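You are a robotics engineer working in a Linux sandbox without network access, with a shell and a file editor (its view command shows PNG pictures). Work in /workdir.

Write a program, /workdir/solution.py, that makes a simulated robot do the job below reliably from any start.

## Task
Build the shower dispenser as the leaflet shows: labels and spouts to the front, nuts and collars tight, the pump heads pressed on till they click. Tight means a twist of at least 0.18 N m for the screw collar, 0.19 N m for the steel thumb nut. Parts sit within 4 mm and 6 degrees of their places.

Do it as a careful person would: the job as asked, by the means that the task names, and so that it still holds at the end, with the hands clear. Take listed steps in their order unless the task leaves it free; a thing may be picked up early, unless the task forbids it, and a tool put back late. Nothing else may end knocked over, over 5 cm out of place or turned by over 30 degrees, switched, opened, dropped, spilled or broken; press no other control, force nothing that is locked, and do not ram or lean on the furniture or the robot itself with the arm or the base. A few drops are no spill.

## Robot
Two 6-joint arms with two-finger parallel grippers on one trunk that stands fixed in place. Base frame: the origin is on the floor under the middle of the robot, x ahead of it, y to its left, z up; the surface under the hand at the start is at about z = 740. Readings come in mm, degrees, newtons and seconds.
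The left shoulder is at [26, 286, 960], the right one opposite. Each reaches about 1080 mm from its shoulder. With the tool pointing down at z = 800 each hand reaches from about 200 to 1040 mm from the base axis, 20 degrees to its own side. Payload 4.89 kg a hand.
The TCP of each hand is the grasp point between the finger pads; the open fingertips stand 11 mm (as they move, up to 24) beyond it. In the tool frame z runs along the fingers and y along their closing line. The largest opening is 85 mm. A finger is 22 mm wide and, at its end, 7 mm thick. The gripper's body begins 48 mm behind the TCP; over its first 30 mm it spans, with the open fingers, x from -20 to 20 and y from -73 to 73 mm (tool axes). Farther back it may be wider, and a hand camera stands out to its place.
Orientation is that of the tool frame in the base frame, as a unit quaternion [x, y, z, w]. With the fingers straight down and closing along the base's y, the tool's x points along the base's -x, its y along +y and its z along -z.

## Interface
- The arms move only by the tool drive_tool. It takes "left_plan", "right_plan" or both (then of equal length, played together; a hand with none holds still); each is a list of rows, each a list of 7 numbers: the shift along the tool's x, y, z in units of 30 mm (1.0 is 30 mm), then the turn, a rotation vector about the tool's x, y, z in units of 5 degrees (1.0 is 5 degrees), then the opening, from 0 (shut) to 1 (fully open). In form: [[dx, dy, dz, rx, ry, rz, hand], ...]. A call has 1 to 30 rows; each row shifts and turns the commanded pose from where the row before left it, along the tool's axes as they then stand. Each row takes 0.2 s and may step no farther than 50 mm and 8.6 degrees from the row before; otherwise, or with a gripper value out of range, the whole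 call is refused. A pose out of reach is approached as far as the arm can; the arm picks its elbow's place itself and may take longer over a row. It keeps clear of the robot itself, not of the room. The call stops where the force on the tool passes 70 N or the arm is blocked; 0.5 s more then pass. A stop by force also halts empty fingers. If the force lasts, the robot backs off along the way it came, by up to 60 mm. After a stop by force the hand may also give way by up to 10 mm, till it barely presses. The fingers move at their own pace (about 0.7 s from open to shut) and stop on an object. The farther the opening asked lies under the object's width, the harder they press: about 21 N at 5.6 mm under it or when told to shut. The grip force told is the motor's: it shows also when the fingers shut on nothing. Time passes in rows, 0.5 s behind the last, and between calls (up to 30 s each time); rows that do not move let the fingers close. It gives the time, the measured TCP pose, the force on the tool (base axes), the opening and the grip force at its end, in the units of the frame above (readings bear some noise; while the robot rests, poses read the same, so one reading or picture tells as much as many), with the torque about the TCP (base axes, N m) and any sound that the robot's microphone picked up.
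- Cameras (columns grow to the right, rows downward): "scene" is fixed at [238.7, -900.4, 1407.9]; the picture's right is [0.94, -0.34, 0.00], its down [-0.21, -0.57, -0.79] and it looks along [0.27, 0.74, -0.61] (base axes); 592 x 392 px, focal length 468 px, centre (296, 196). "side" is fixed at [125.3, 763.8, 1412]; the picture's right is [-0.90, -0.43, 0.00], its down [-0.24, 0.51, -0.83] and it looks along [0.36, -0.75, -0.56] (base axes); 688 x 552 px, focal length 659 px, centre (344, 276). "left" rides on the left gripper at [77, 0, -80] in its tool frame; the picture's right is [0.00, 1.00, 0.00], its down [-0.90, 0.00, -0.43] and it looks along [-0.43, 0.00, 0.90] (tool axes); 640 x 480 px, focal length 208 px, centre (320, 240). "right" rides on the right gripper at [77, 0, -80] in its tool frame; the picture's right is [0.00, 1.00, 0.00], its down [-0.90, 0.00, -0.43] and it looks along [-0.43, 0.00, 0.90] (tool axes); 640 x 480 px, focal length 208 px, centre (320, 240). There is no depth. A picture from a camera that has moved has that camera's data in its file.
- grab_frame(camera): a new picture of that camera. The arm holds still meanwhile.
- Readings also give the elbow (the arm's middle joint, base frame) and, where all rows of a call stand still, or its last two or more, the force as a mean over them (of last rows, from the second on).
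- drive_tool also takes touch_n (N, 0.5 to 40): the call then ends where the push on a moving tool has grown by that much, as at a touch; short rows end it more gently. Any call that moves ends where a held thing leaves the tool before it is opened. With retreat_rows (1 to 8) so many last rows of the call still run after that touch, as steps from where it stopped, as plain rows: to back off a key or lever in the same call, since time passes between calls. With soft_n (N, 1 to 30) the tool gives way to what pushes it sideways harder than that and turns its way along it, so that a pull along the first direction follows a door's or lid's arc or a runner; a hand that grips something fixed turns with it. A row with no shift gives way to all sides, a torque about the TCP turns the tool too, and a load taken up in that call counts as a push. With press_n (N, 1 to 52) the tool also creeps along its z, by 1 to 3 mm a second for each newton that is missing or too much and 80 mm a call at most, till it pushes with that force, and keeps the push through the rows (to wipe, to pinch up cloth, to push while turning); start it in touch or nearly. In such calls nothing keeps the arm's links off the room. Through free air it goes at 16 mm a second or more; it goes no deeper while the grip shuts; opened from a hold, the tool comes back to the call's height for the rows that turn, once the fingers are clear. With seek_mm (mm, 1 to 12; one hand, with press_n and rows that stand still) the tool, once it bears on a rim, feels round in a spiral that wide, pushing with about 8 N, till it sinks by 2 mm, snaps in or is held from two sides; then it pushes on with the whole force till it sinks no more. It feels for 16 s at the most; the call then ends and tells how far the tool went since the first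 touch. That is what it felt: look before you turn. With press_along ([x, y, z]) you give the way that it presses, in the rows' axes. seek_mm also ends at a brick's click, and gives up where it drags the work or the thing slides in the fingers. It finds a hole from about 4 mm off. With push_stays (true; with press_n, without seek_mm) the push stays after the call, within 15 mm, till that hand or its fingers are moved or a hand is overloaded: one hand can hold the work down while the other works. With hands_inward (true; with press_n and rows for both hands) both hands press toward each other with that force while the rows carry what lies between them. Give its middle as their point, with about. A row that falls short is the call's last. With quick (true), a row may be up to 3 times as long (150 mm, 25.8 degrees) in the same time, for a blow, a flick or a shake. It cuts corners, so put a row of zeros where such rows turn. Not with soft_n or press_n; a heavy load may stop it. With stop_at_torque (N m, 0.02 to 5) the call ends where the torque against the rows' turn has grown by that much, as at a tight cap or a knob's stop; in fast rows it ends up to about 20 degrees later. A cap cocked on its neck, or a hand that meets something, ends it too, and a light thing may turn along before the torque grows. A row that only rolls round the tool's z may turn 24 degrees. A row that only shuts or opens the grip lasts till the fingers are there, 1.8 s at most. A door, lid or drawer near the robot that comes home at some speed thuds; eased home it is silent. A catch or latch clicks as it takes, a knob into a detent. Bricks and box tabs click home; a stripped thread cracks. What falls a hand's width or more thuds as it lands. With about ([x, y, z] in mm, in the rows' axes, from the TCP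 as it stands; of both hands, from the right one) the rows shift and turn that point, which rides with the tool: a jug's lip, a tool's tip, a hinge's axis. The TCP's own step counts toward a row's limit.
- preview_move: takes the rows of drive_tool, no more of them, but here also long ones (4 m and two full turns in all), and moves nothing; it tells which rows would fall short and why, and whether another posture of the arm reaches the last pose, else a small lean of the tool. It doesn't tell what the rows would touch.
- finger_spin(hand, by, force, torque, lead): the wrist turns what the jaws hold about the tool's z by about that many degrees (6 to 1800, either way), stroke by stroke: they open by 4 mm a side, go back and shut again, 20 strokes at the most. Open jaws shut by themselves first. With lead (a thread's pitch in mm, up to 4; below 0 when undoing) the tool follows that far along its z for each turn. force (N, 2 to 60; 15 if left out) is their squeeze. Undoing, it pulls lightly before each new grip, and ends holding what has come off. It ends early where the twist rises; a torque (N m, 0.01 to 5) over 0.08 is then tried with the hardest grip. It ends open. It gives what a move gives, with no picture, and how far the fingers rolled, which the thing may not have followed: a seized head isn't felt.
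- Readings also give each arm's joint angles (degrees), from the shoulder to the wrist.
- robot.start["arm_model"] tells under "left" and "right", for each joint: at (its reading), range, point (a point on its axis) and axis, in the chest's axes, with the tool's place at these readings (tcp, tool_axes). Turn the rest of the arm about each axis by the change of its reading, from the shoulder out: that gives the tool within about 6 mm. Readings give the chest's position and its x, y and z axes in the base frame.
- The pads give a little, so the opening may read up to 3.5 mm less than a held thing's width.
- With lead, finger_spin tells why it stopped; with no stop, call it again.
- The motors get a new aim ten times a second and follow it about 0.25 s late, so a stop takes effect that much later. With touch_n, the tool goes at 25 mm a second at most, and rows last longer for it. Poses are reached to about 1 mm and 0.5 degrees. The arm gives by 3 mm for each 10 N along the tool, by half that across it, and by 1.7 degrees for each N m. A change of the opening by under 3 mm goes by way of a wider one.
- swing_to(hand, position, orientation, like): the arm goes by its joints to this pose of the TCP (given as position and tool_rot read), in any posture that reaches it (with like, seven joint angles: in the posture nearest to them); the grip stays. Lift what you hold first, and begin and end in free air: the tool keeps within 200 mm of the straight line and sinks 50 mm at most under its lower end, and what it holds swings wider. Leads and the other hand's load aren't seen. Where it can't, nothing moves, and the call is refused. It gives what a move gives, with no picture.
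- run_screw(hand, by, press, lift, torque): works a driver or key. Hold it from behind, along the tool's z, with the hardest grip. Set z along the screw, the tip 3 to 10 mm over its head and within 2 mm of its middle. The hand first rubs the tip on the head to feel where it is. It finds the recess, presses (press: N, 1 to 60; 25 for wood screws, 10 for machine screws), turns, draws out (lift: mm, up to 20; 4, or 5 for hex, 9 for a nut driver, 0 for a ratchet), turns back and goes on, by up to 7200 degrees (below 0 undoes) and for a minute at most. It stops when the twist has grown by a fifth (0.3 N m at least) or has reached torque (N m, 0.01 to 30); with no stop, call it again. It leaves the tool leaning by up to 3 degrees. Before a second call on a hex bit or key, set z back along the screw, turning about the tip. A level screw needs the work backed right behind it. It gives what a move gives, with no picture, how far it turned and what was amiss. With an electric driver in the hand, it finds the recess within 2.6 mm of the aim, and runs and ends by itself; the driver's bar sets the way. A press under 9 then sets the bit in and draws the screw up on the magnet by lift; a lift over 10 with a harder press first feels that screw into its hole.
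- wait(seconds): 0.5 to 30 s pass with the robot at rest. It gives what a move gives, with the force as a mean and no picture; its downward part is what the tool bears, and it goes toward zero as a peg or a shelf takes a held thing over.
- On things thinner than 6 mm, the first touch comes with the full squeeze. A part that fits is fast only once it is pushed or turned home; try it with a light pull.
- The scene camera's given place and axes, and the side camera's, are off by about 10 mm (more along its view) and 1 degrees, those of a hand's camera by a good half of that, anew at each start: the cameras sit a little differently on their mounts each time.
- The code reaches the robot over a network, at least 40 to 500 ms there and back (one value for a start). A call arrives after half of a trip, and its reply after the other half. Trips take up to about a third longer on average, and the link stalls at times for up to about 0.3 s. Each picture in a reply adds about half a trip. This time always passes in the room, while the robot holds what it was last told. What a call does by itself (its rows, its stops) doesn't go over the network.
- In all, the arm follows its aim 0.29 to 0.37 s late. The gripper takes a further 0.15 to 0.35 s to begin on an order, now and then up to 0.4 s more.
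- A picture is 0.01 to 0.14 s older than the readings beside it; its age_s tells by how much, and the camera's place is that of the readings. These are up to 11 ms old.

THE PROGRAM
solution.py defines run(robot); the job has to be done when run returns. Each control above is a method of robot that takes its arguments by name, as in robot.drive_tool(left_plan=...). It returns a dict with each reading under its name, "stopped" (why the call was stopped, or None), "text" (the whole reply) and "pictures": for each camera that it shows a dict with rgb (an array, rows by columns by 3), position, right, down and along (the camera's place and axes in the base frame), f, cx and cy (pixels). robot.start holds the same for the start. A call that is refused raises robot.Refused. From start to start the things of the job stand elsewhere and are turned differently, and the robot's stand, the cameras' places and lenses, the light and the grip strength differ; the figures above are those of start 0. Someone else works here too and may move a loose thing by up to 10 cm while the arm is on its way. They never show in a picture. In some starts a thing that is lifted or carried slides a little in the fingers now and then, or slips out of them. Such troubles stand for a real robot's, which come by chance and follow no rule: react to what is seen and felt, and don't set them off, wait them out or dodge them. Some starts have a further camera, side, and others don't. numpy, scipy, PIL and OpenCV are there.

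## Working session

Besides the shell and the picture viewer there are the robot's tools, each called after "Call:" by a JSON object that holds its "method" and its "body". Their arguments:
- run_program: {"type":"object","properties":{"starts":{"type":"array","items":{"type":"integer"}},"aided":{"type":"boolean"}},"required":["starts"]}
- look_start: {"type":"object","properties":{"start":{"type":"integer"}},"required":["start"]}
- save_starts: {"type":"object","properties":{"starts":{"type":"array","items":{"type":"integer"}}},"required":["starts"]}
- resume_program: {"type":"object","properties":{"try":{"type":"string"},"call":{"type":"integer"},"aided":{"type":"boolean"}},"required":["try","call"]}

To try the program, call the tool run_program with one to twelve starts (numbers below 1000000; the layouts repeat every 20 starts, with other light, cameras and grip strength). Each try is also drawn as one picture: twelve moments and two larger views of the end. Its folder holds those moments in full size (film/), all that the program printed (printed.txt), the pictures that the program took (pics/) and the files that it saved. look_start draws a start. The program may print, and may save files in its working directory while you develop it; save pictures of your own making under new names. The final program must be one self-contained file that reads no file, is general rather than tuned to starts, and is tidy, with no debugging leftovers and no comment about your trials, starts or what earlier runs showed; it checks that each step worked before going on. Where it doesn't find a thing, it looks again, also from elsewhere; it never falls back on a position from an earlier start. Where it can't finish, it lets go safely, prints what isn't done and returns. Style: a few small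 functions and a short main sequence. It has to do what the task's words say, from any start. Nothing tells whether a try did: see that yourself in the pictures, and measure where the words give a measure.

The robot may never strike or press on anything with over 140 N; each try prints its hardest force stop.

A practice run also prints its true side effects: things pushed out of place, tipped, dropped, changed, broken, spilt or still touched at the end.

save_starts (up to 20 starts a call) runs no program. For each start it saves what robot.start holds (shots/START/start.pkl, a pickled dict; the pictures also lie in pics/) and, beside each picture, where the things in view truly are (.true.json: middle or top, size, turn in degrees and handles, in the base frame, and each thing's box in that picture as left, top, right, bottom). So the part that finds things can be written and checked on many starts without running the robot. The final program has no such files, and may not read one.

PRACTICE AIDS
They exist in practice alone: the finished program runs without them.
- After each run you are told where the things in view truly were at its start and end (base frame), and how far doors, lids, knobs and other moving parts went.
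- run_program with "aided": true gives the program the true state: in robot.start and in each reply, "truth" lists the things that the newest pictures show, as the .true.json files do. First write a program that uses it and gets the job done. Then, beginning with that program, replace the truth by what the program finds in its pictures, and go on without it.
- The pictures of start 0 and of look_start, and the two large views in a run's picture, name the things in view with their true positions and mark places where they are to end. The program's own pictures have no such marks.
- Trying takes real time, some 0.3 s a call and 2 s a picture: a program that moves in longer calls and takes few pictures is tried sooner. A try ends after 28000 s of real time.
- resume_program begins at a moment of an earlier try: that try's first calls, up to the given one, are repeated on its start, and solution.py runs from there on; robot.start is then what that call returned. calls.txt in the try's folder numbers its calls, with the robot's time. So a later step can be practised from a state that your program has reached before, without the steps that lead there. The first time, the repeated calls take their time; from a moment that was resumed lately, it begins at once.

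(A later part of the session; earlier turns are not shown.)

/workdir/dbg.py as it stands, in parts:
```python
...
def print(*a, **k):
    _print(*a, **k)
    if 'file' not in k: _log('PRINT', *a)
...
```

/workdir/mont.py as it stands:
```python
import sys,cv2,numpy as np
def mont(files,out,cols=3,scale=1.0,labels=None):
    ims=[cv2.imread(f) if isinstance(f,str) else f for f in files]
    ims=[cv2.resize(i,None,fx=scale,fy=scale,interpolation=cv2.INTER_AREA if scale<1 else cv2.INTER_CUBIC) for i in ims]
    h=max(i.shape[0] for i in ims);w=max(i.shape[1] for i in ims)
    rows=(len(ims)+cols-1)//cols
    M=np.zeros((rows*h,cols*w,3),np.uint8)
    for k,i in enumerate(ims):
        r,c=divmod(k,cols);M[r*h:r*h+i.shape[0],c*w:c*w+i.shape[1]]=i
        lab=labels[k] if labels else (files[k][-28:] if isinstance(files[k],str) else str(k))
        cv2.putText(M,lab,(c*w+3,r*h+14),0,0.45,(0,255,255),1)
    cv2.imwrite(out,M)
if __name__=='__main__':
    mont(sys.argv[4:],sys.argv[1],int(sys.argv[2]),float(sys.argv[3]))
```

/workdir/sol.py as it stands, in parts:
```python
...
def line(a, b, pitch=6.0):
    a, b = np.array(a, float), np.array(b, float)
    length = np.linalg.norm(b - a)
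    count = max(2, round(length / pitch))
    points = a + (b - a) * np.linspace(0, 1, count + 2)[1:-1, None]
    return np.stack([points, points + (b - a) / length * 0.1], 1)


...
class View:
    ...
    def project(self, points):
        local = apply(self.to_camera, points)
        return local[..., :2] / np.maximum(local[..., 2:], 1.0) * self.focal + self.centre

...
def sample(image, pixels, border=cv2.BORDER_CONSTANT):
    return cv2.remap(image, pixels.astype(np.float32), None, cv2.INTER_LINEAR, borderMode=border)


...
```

```bash
cd /workdir && export OMP_NUM_THREADS=1 OPENBLAS_NUM_THREADS=1 && cat > dd.py <<'E'
import pickle,glob,numpy as np,cv2,ih,sol as S
from mont import mont
def drops():
    R=[]
    for d in sorted(glob.glob('runs/024_start*')):
        for i,r in enumerate(pickle.load(open(d+'/drops.pkl','rb'))):
            r['d']=d;r['id']=f"{d[-3:]}.{i}";R.append(r)
    return R
def load(r,key): return [ih.load(dict(view=v,d=r['d'])) for v in r[key]]
def crop(view,rgb,c,rad,size=200):
    p=view.project(np.array(c,float));dist=np.linalg.norm(view.eye-c);h=int(rad*view.focal/dist*1.1)+4
    im=cv2.getRectSubPix(np.ascontiguousarray(rgb[...,::-1]),(2*h,2*h),(float(p[0]),float(p[1])))
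    return cv2.resize((255*(im/255)**.7).astype(np.uint8),(size,size),interpolation=cv2.INTER_CUBIC)
if __name__=='__main__':
    R=[r for r in drops() if r['kind']!='all']
    for kind in ('bottle','pump','collar','head','nut'):
        ims=[];lab=[]
        for r in R:
            if r['kind']!=kind or not r['truth']: continue
            t=r['truth'][0]
            print(r['id'],kind,r['drop'][:3,3].round(),t['centre'],t.get('size'),t['yaw'],t['tilt'],'dist %.0f'%np.linalg.norm(r['drop'][:2,3]-t['centre'][:2]),len(r['truth']))
            if 'near' in r:
                for v,rgb,tool in load(r,'near'):
                    ims.append(crop(v,rgb,t['centre'],{'bottle':90,'pump':80}.get(kind,32)));lab.append(f"{r['id']} z{t['centre'][2]:.0f} t{t['tilt']}")
        mont(ims,f'v/d_{kind}.png',9,1,lab)
E
python dd.py; python - <<'E'
import pickle
print(pickle.load(open('/workdir/runs/024_start120/drops.pkl','rb'))[0]['truth'])
E
```

```text
120.0 bottle [523.  98. 906.] [467.0, 14.0, 785.0] [50.0, 50.0, 113.0] -16.0 90 dist 101 1
120.5 bottle [744.  22. 893.] [676.0, 101.0, 765.0] [50.0, 50.0, 113.0] 34.0 90 dist 104 1
121.0 bottle [663. 351. 893.] [689.0, 381.0, 765.0] [50.0, 50.0, 113.0] -8.0 90 dist 40 1
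121.5 bottle [627.  80. 893.] [591.0, 137.0, 816.0] [50.0, 50.0, 113.0] -166.0 37 dist 68 1
122.0 bottle [663.  24. 894.] [733.0, -78.0, 765.0] [50.0, 50.0, 113.0] -45.0 90 dist 124 1
122.4 bottle [608.  12. 893.] [556.0, 4.0, 783.0] [50.0, 50.0, 113.0] 168.0 102 dist 53 1
123.0 bottle [578.  64. 905.] [603.0, -2.0, 791.0] [50.0, 50.0, 113.0] -165.0 90 dist 71 1
123.5 bottle [512. 258. 893.] [516.0, 255.0, 765.0] [50.0, 50.0, 113.0] 179.0 90 dist 6 1
125.0 bottle [657. 309. 919.] [772.0, 400.0, 765.0] [50.0, 50.0, 113.0] 65.0 90 dist 147 1
125.4 bottle [707. 178. 893.] [726.0, 181.0, 781.0] [50.0, 50.0, 113.0] -176.0 71 dist 19 1
126.0 bottle [748.   7. 891.] [732.0, 48.0, 791.0] [50.0, 50.0, 113.0] -173.0 90 dist 44 1
126.5 bottle [543. 314. 906.] [-486.0, 694.0, 25.0] [50.0, 50.0, 113.0] 153.0 90 dist 1097 1
129.0 bottle [613. -39. 890.] [554.0, -37.0, 784.0] [50.0, 50.0, 113.0] 4.0 103 dist 59 1
129.4 bottle [608. 149. 890.] [557.0, 102.0, 776.0] [50.0, 50.0, 113.0] -2.0 85 dist 69 1
131.0 bottle [728. 140. 905.] [563.0, 168.0, 765.0] [50.0, 50.0, 113.0] -147.0 90 dist 168 1
133.0 bottle [514. 348. 904.] [391.0, 274.0, 765.0] [50.0, 50.0, 113.0] 65.0 90 dist 143 1
133.5 bottle [591.  61. 889.] [602.0, 88.0, 796.0] [50.0, 50.0, 113.0] 77.0 0 dist 29 1
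120.1 pump [586. -48. 890.] [540.0, -46.0, 768.0] [24.0, 24.0, 122.0] -100.0 94 dist 46 1
121.1 pump [623. -26. 891.] [558.0, -64.0, 761.0] [24.0, 24.0, 122.0] -69.0 71 dist 75 1
122.1 pump [ 635. -111.  891.] [754.0, -13.0, 771.0] [24.0, 24.0, 122.0] -53.0 118 dist 154 1
123.1 pump [ 622. -115.  892.] [364.0, -241.0, 9.0] [24.0, 24.0, 122.0] -18.0 84 dist 287 1
125.1 pump [680. -37. 892.] [721.0, -47.0, 749.0] [24.0, 24.0, 122.0] -75.0 84 dist 43 1
126.1 pump [ 709. -182.  891.] [754.0, -250.0, 749.0] [24.0, 24.0, 122.0] -137.0 84 dist 81 1
129.1 pump [ 630. -141.  892.] [577.0, -114.0, 768.0] [24.0, 24.0, 122.0] -107.0 92 dist 59 1
131.1 pump [ 767. -138.  891.] [692.0, -159.0, 749.0] [24.0, 24.0, 122.0] -83.0 84 dist 78 1
133.1 pump [521. -75. 892.] [462.0, -121.0, 749.0] [24.0, 24.0, 122.0] -10.0 84 dist 75 1
137.0 pump [ 608. -211.  889.] [676.0, -156.0, 749.0] [24.0, 24.0, 122.0] -106.0 84 dist 88 1
120.2 collar [565. -18. 928.] [591.0, -7.0, 757.0] [33.0, 33.0, 18.0] -112.0 180 dist 28 1
120.6 collar [ 470. -258.  923.] [463.0, -374.0, 749.0] [33.0, 33.0, 18.0] -54.0 0 dist 116 1
121.2 collar [559. -15. 930.] [576.0, -48.0, 757.0] [33.0, 33.0, 18.0] 171.0 39 dist 37 1
121.6 collar [ 565. -195.  922.] [562.0, -190.0, 749.0] [33.0, 33.0, 18.0] -118.0 0 dist 6 1
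122.2 collar [ 521. -293.  930.] [760.0, -354.0, 749.0] [33.0, 33.0, 18.0] -32.0 0 dist 247 1
122.5 collar [ 549. -139.  940.] [561.0, -78.0, 756.0] [33.0, 33.0, 18.0] 127.0 90 dist 63 1
123.2 collar [ 548. -249.  922.] [740.0, -255.0, 757.0] [33.0, 33.0, 18.0] -19.0 90 dist 192 1
123.6 collar [ 540. -266.  934.] [601.0, -336.0, 749.0] [33.0, 33.0, 18.0] 146.0 180 dist 93 1
125.2 collar [622. -92. 921.] [628.0, -91.0, 757.0] [33.0, 33.0, 18.0] -109.0 144 dist 6 1
125.5 collar [565. -40. 928.] [596.0, -126.0, 749.0] [33.0, 33.0, 18.0] -20.0 180 dist 92 1
126.2 collar [ 524. -333.  942.] [602.0, -358.0, 749.0] [33.0, 33.0, 18.0] 168.0 0 dist 82 1
126.6 collar [ 670. -130.  934.] [602.0, -369.0, 749.0] [33.0, 33.0, 18.0] 172.0 0 dist 249 2
129.5 collar [ 511. -306.  933.] [475.0, -348.0, 749.0] [33.0, 33.0, 18.0] 116.0 180 dist 55 1
133.2 collar [ 434. -168.  940.] [475.0, -206.0, 757.0] [33.0, 33.0, 18.0] -106.0 90 dist 55 1
133.6 collar [ 519. -140.  922.] [546.0, -149.0, 772.0] [33.0, 33.0, 18.0] -21.0 39 dist 28 1
120.3 head [464.  98. 940.] [564.0, 56.0, 758.0] [25.0, 48.0, 20.0] -107.0 0 dist 108 1
120.7 head [ 550. -110.  922.] [497.0, -155.0, 750.0] [25.0, 48.0, 20.0] 14.0 180 dist 69 1
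121.3 head [573. 269. 929.] [668.0, 212.0, 750.0] [25.0, 48.0, 20.0] 171.0 180 dist 111 1
121.7 head [577. 262. 928.] [543.0, 197.0, 750.0] [25.0, 48.0, 20.0] 71.0 90 dist 73 1
122.6 head [592.  -3. 927.] [611.0, 181.0, 750.0] [25.0, 48.0, 20.0] -39.0 180 dist 185 1
123.3 head [560.  81. 923.] [480.0, 10.0, 758.0] [25.0, 48.0, 20.0] -32.0 88 dist 107 1
123.7 head [601.  44. 928.] [756.0, 100.0, 750.0] [25.0, 48.0, 20.0] -150.0 90 dist 165 1
125.3 head [547. 247. 929.] [672.0, 612.0, 10.0] [25.0, 48.0, 20.0] -50.0 180 dist 386 2
125.6 head [653. 219. 933.] [649.0, 213.0, 765.0] [25.0, 48.0, 20.0] -125.0 85 dist 8 1
126.3 head [630.  23. 920.] [637.0, 75.0, 750.0] [25.0, 48.0, 20.0] 43.0 90 dist 53 1
126.7 head [595. 167. 919.] [573.0, 118.0, 750.0] [25.0, 48.0, 20.0] -80.0 180 dist 53 1
129.2 head [614. 295. 920.] [565.0, 319.0, 750.0] [25.0, 48.0, 20.0] -22.0 180 dist 55 1
129.6 head [559. 130. 929.] [684.0, 193.0, 750.0] [25.0, 48.0, 20.0] -32.0 0 dist 140 1
133.3 head [461. 132. 934.] [558.0, 130.0, 750.0] [25.0, 48.0, 20.0] -130.0 180 dist 97 1
120.4 nut [546.  49. 898.] [519.0, -33.0, 752.0] [25.0, 25.0, 14.0] 172.0 90 dist 86 1
121.4 nut [557. 278. 911.] [639.0, 184.0, 747.0] [25.0, 25.0, 14.0] 48.0 180 dist 125 1
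122.3 nut [637. 124. 903.] [789.0, 185.0, 747.0] [25.0, 25.0, 14.0] 96.0 0 dist 164 1
123.4 nut [627. 102. 903.] [877.0, 27.0, 752.0] [25.0, 25.0, 14.0] -19.0 90 dist 261 1
126.4 nut [676. -13. 893.] [591.0, -60.0, 747.0] [25.0, 25.0, 14.0] 36.0 180 dist 97 1
129.3 nut [682. 202. 899.] [644.0, 216.0, 747.0] [25.0, 25.0, 14.0] -178.0 0 dist 40 1
133.4 nut [534. 224. 904.] [485.0, 228.0, 752.0] [25.0, 25.0, 14.0] 7.0 90 dist 49 1
[{'name': 'orange shampoo bottle', 'centre': [467.0, 14.0, 785.0], 'size': [50.0, 50.0, 113.0], 'yaw': -16.0, 'tilt': 90, 'foot_top_z': [760.0, 810.0]}]
```

View /workdir/v/d_bottle.png

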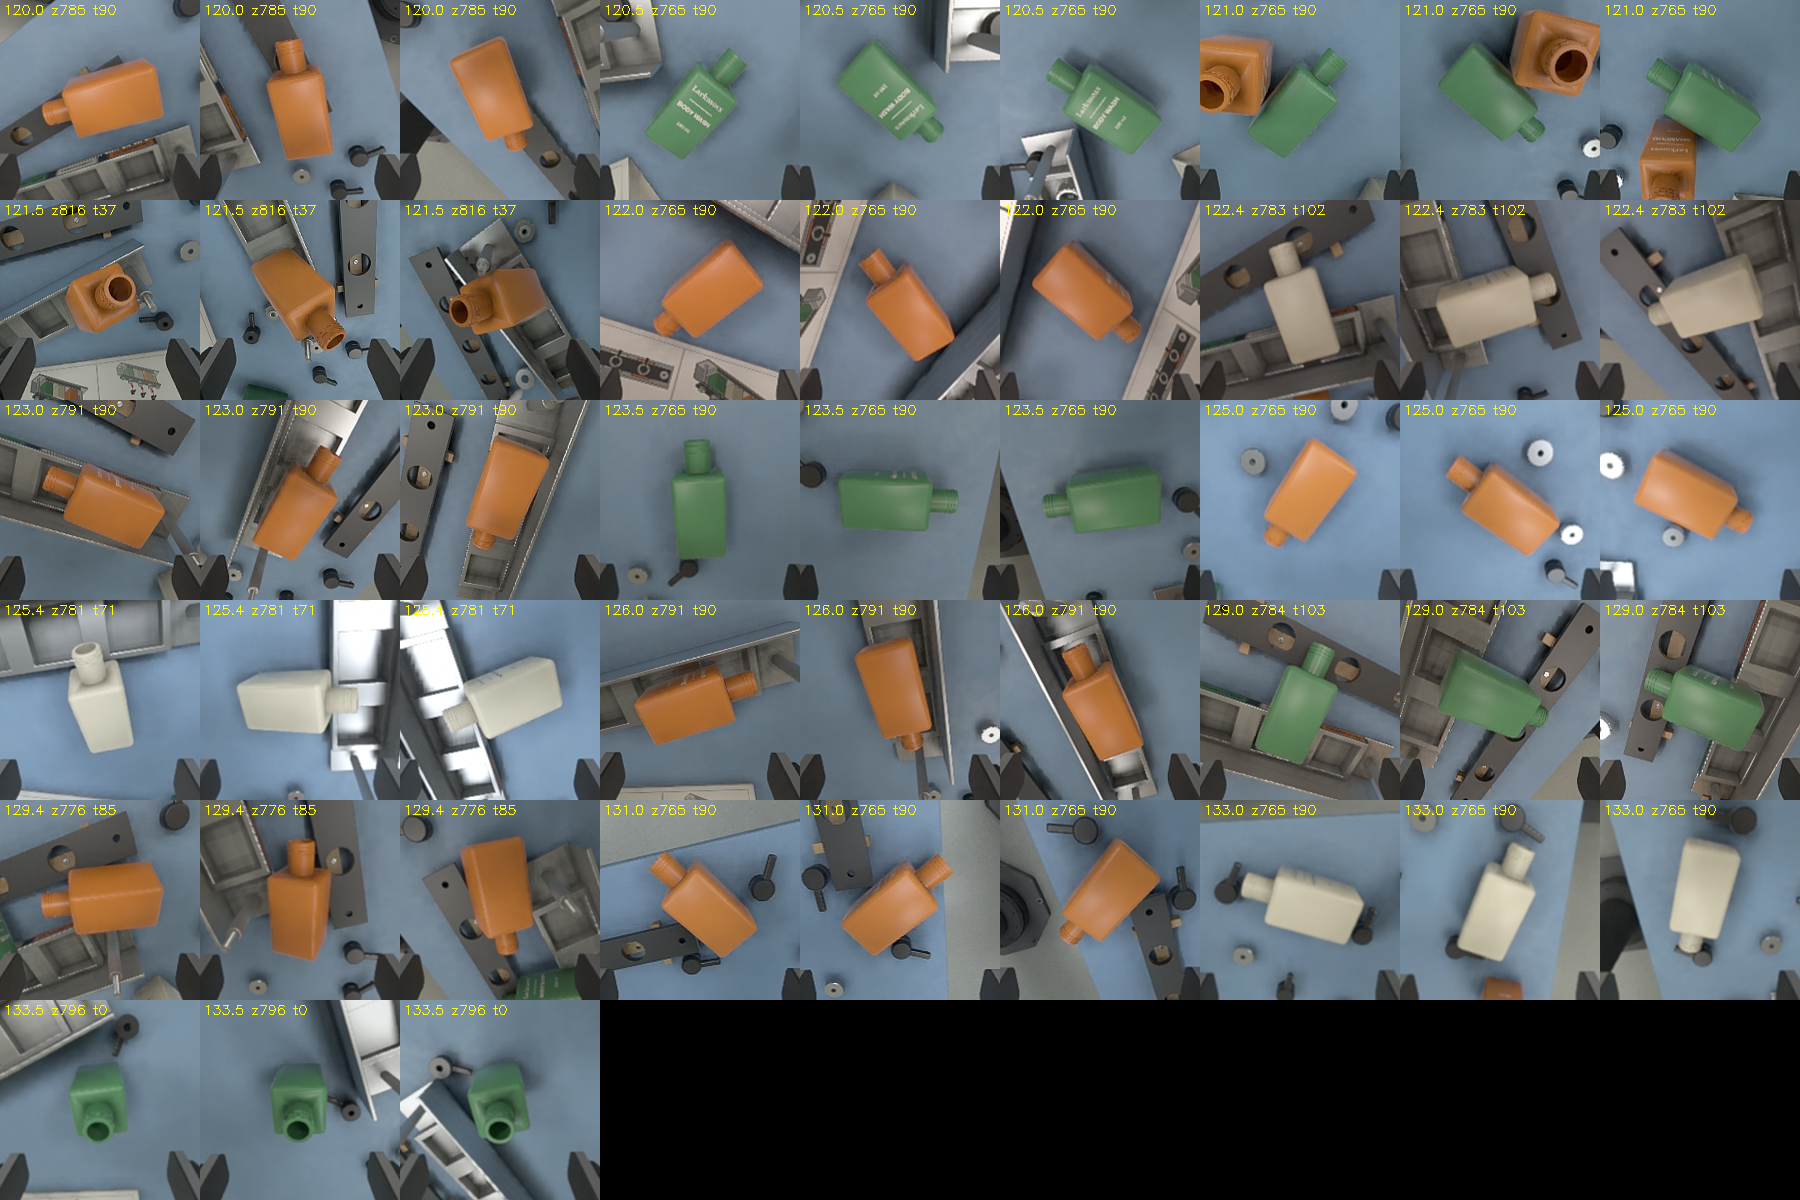

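View /workdir/v/d_pump.png

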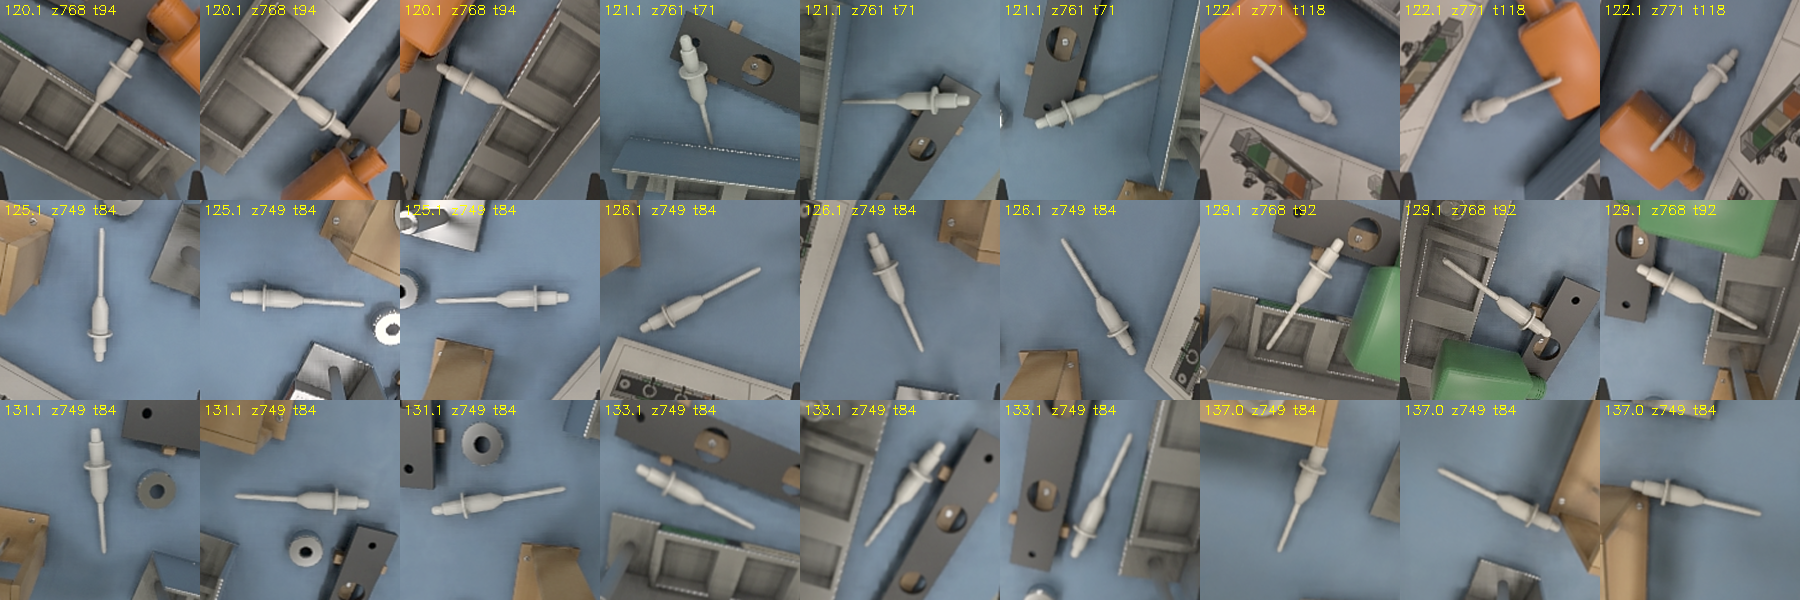

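View /workdir/v/d_collar.png

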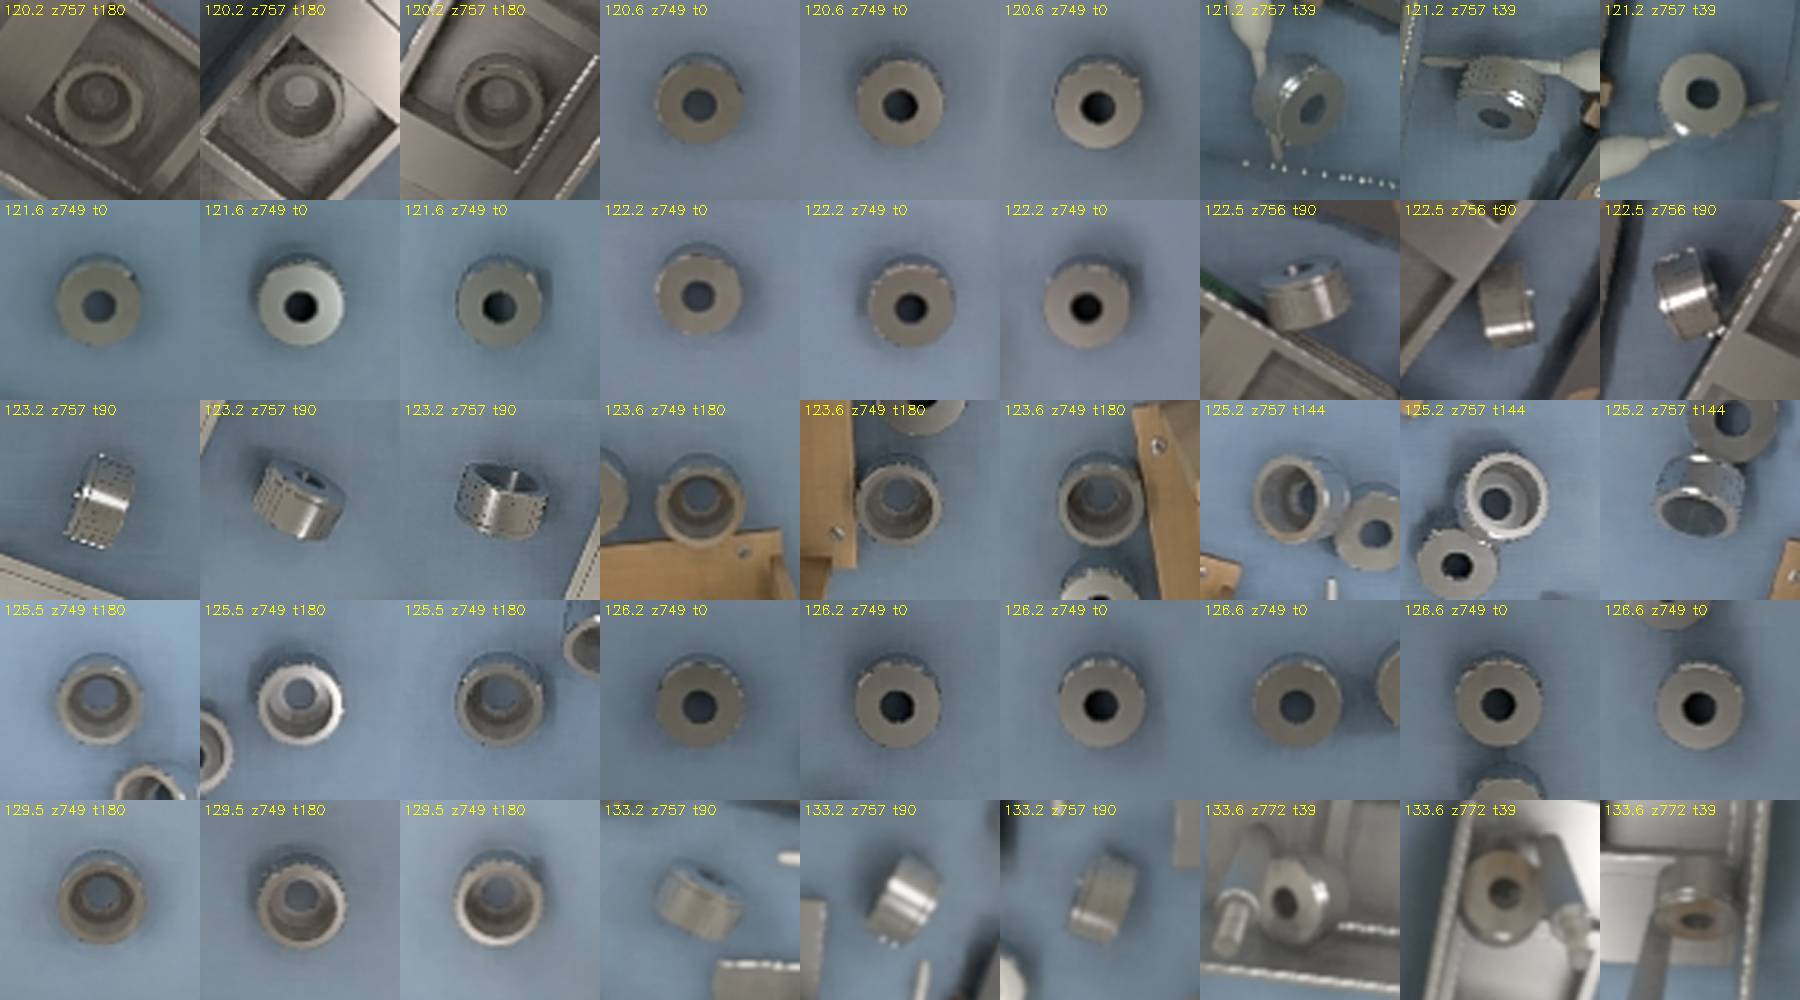

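View /workdir/v/d_head.png

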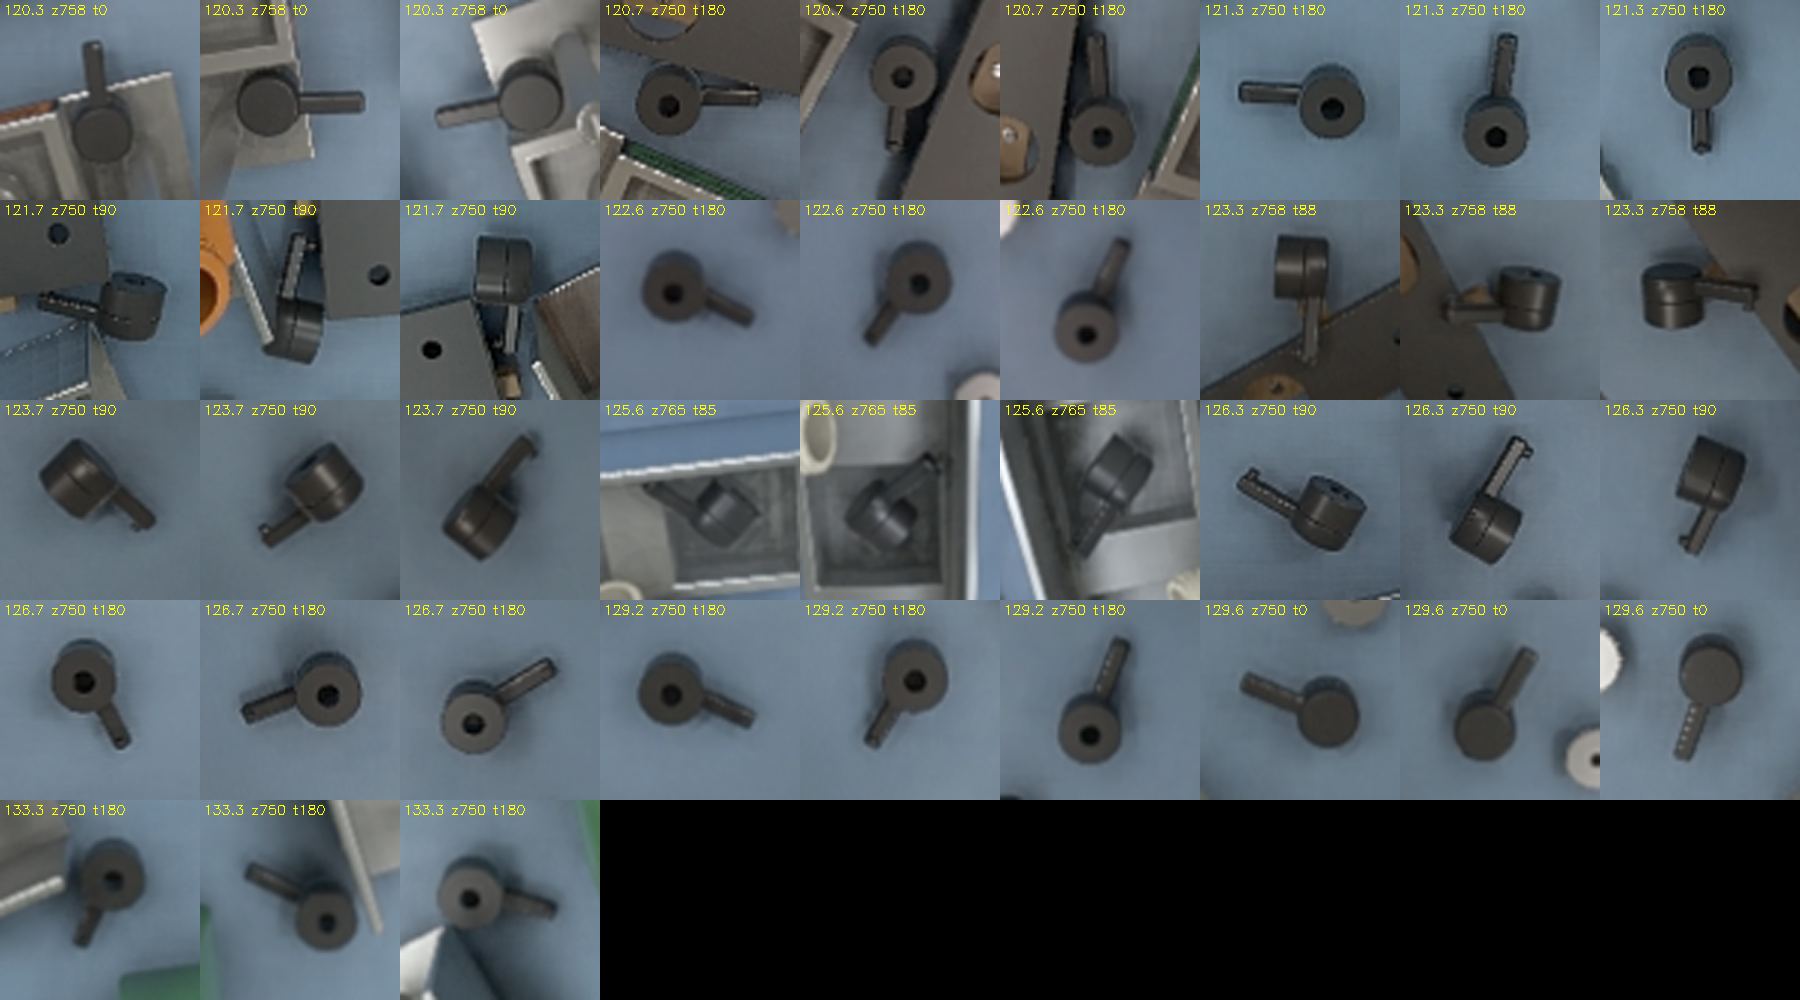

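View /workdir/v/d_nut.png

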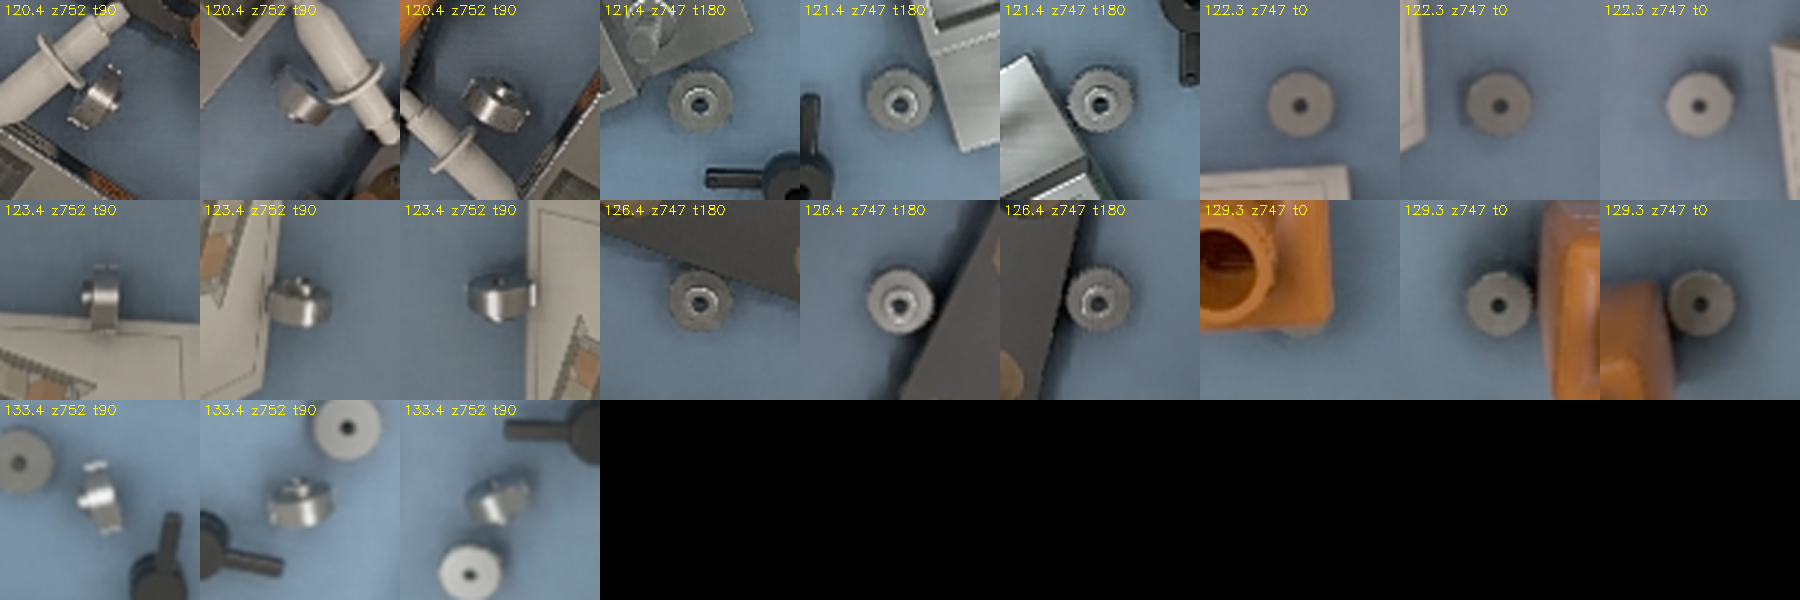

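```bash
cd /workdir && python - <<'E'
import pickle,numpy as np
s=pickle.load(open('shots/0/start.pkl','rb'))
m=s['arm_model']
print(m.keys())
for side in ('left','right'):
    a=m[side]
    print(side)
    if isinstance(a,dict):
        for k,v in a.items():
            if isinstance(v,list) and v and isinstance(v[0],dict):
                for j in v: print('  ',j)
            else: print(' ',k,v)
print([k for k in s])
E
ls runs/024_start120/ runs/024_start120/film | head -30
```

```text
dict_keys(['left', 'right'])
left
  at [14.43, 6.93, 0.0, 99.33, 106.28, 89.99, 14.44]
  range [[-170.0, 170.0], [-95.0, 112.0], [0.0, 0.0], [2.0, 164.0], [-66.0, 273.0], [-170.0, 170.0], [-175.0, 175.0]]
  point [[60.0, 420.0, 0.0], [25.6, 286.4, 0.0], [25.6, 286.4, 0.0], [107.9, 400.4, 421.9], [472.4, 306.7, 312.2], [440.7, 183.7, 312.2], [537.6, 158.7, 212.2]]
  axis [[0.0, 0.0, -1.0], [0.2491, 0.9685, 0.0], [0.0, 0.0, 0.0], [0.2491, 0.9685, 0.0], [-0.2491, -0.9685, 0.0], [0.9685, -0.2491, 0.0003], [-0.0002, 0.0003, 1.0]]
  slides [False, False, False, False, False, False, False]
  tcp [537.6, 158.7, 70.1]
  tool_axes [[-1.0, -0.0002, -0.0002], [-0.0002, 1.0, -0.0003], [0.0002, -0.0003, -1.0]]
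right
  at [2.64, -6.83, 0.0, 101.68, 94.86, 90.0, 2.65]
  range [[-170.0, 170.0], [-95.0, 112.0], [0.0, 0.0], [2.0, 164.0], [-66.0, 273.0], [-170.0, 170.0], [-175.0, 175.0]]
  point [[60.0, -420.0, 0.0], [53.6, -282.1, 0.0], [53.6, -282.1, 0.0], [9.2, -415.3, 422.0], [399.4, -397.3, 388.9], [393.5, -270.5, 388.9], [493.4, -265.8, 288.9]]
  axis [[0.0, 0.0, 1.0], [-0.0461, 0.9989, 0.0], [0.0, 0.0, 0.0], [-0.0461, 0.9989, 0.0], [0.0461, -0.9989, 0.0], [-0.9989, -0.0461, -0.0001], [0.0001, 0.0001, -1.0]]
  slides [False, False, False, False, False, False, False]
  tcp [493.4, -265.8, 146.8]
  tool_axes [[-1.0, 0.0001, -0.0001], [0.0001, 1.0, 0.0001], [0.0001, 0.0001, -1.0]]
['stopped', 'text', 'time', 'left_position', 'left_tool_rot', 'left_ft_force', 'left_torque', 'left_gripper_width', 'left_grasp_force', 'left_joint angles', 'left_elbow', 'right_position', 'right_tool_rot', 'right_ft_force', 'right_torque', 'right_gripper_width', 'right_grasp_force', 'right_joint angles', 'right_elbow', 'chest position', 'chest axes', 'pictures', 'arm_model']
runs/024_start120/:
calls.txt
drops.pkl
film
film.png
log.txt
pics
printed.txt
snaps.pkl
solution.py

runs/024_start120/film:
00_0s.png
01_39s.png
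02_74s.png
03_156s.png
04_202s.png
05_254s.png
06_325s.png
07_390s.png
08_504s.png
09_632s.png
10_670s.png
11_742s.png
```

View /workdir/runs/025_start149/film.png

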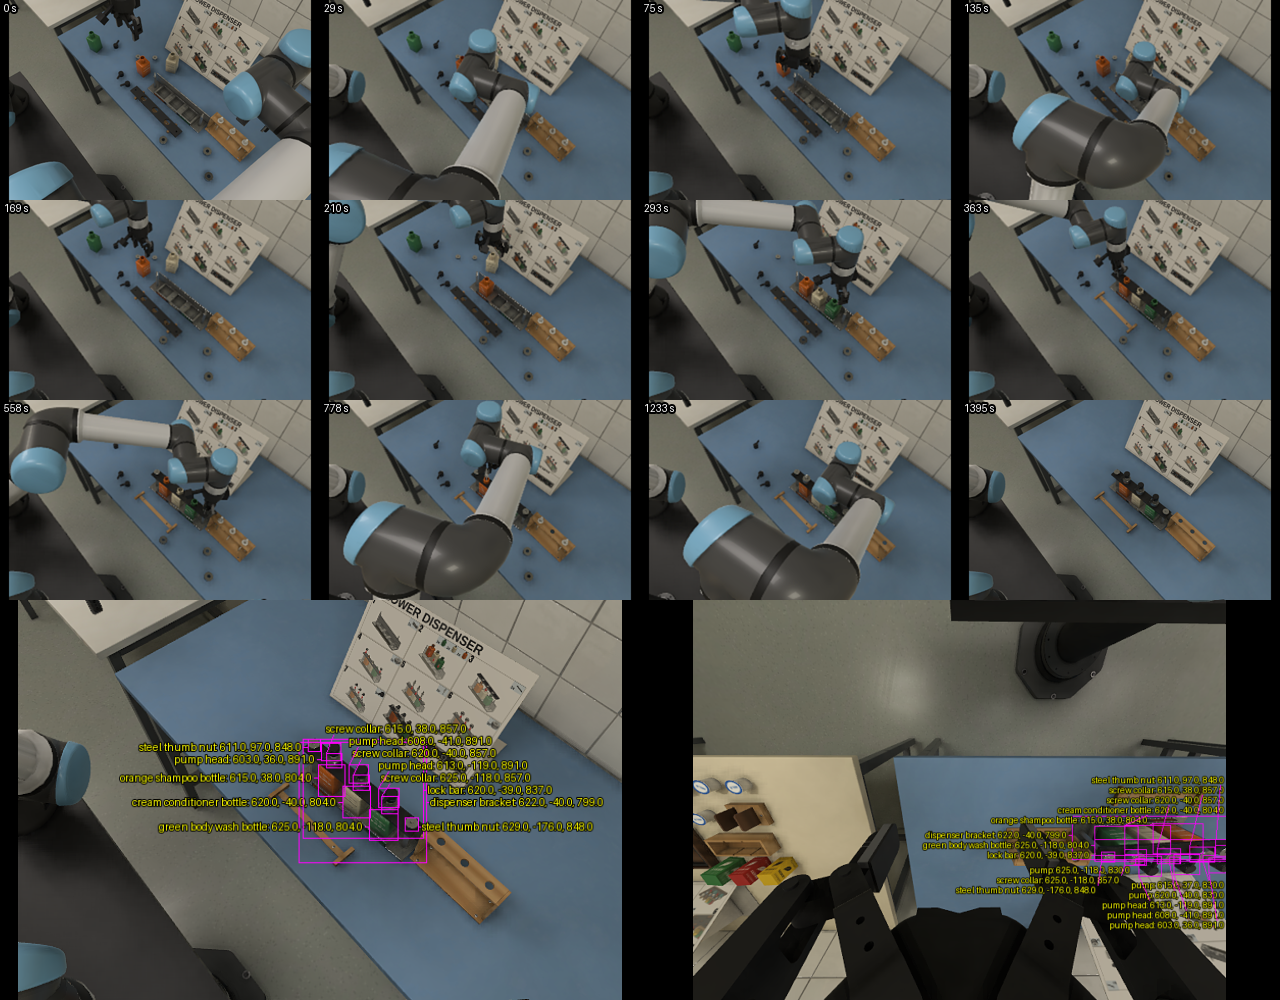

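```bash
cd /workdir && export OMP_NUM_THREADS=1 OPENBLAS_NUM_THREADS=1 && cp -r src src_025 && cat > fd0.py <<'E'
# radial profiles of upturned parts, to measure the underside
from dd import *
from sol import *
R={r['id']:r for r in drops()}
ims=[];lab=[]
for id,zs in (('121.4',(749,754)),('126.4',(749,754)),('129.5',(758,742)),('125.5',(758,742)),('121.3',(759.3,745)),('126.7',(759.3,745))):
    r=R[id];c=np.array(r['truth'][0]['centre'])
    for z in zs:
      acc=[]
      for v,rgb,tool in load(r,'near'):
        g=np.stack(np.meshgrid(np.arange(-30,30,.2),np.arange(-30,30,.2)),-1)
        P=np.dstack([g+c[:2],np.full(g.shape[:2],z)])
        acc.append(sample(np.float32(rgb),v.project(P)))
      im=np.mean(acc,0)[...,::-1];im=(255*(im/im.max())**.7).astype(np.uint8).copy()
      for k in range(0,300,25): cv2.line(im,(k,296),(k,299),(0,0,255));
      ims.append(im);lab.append(f'{id} {z}')
mont(ims,'v/u.png',6,1,lab)
E
python fd0.py
```

```text
(no output)
```

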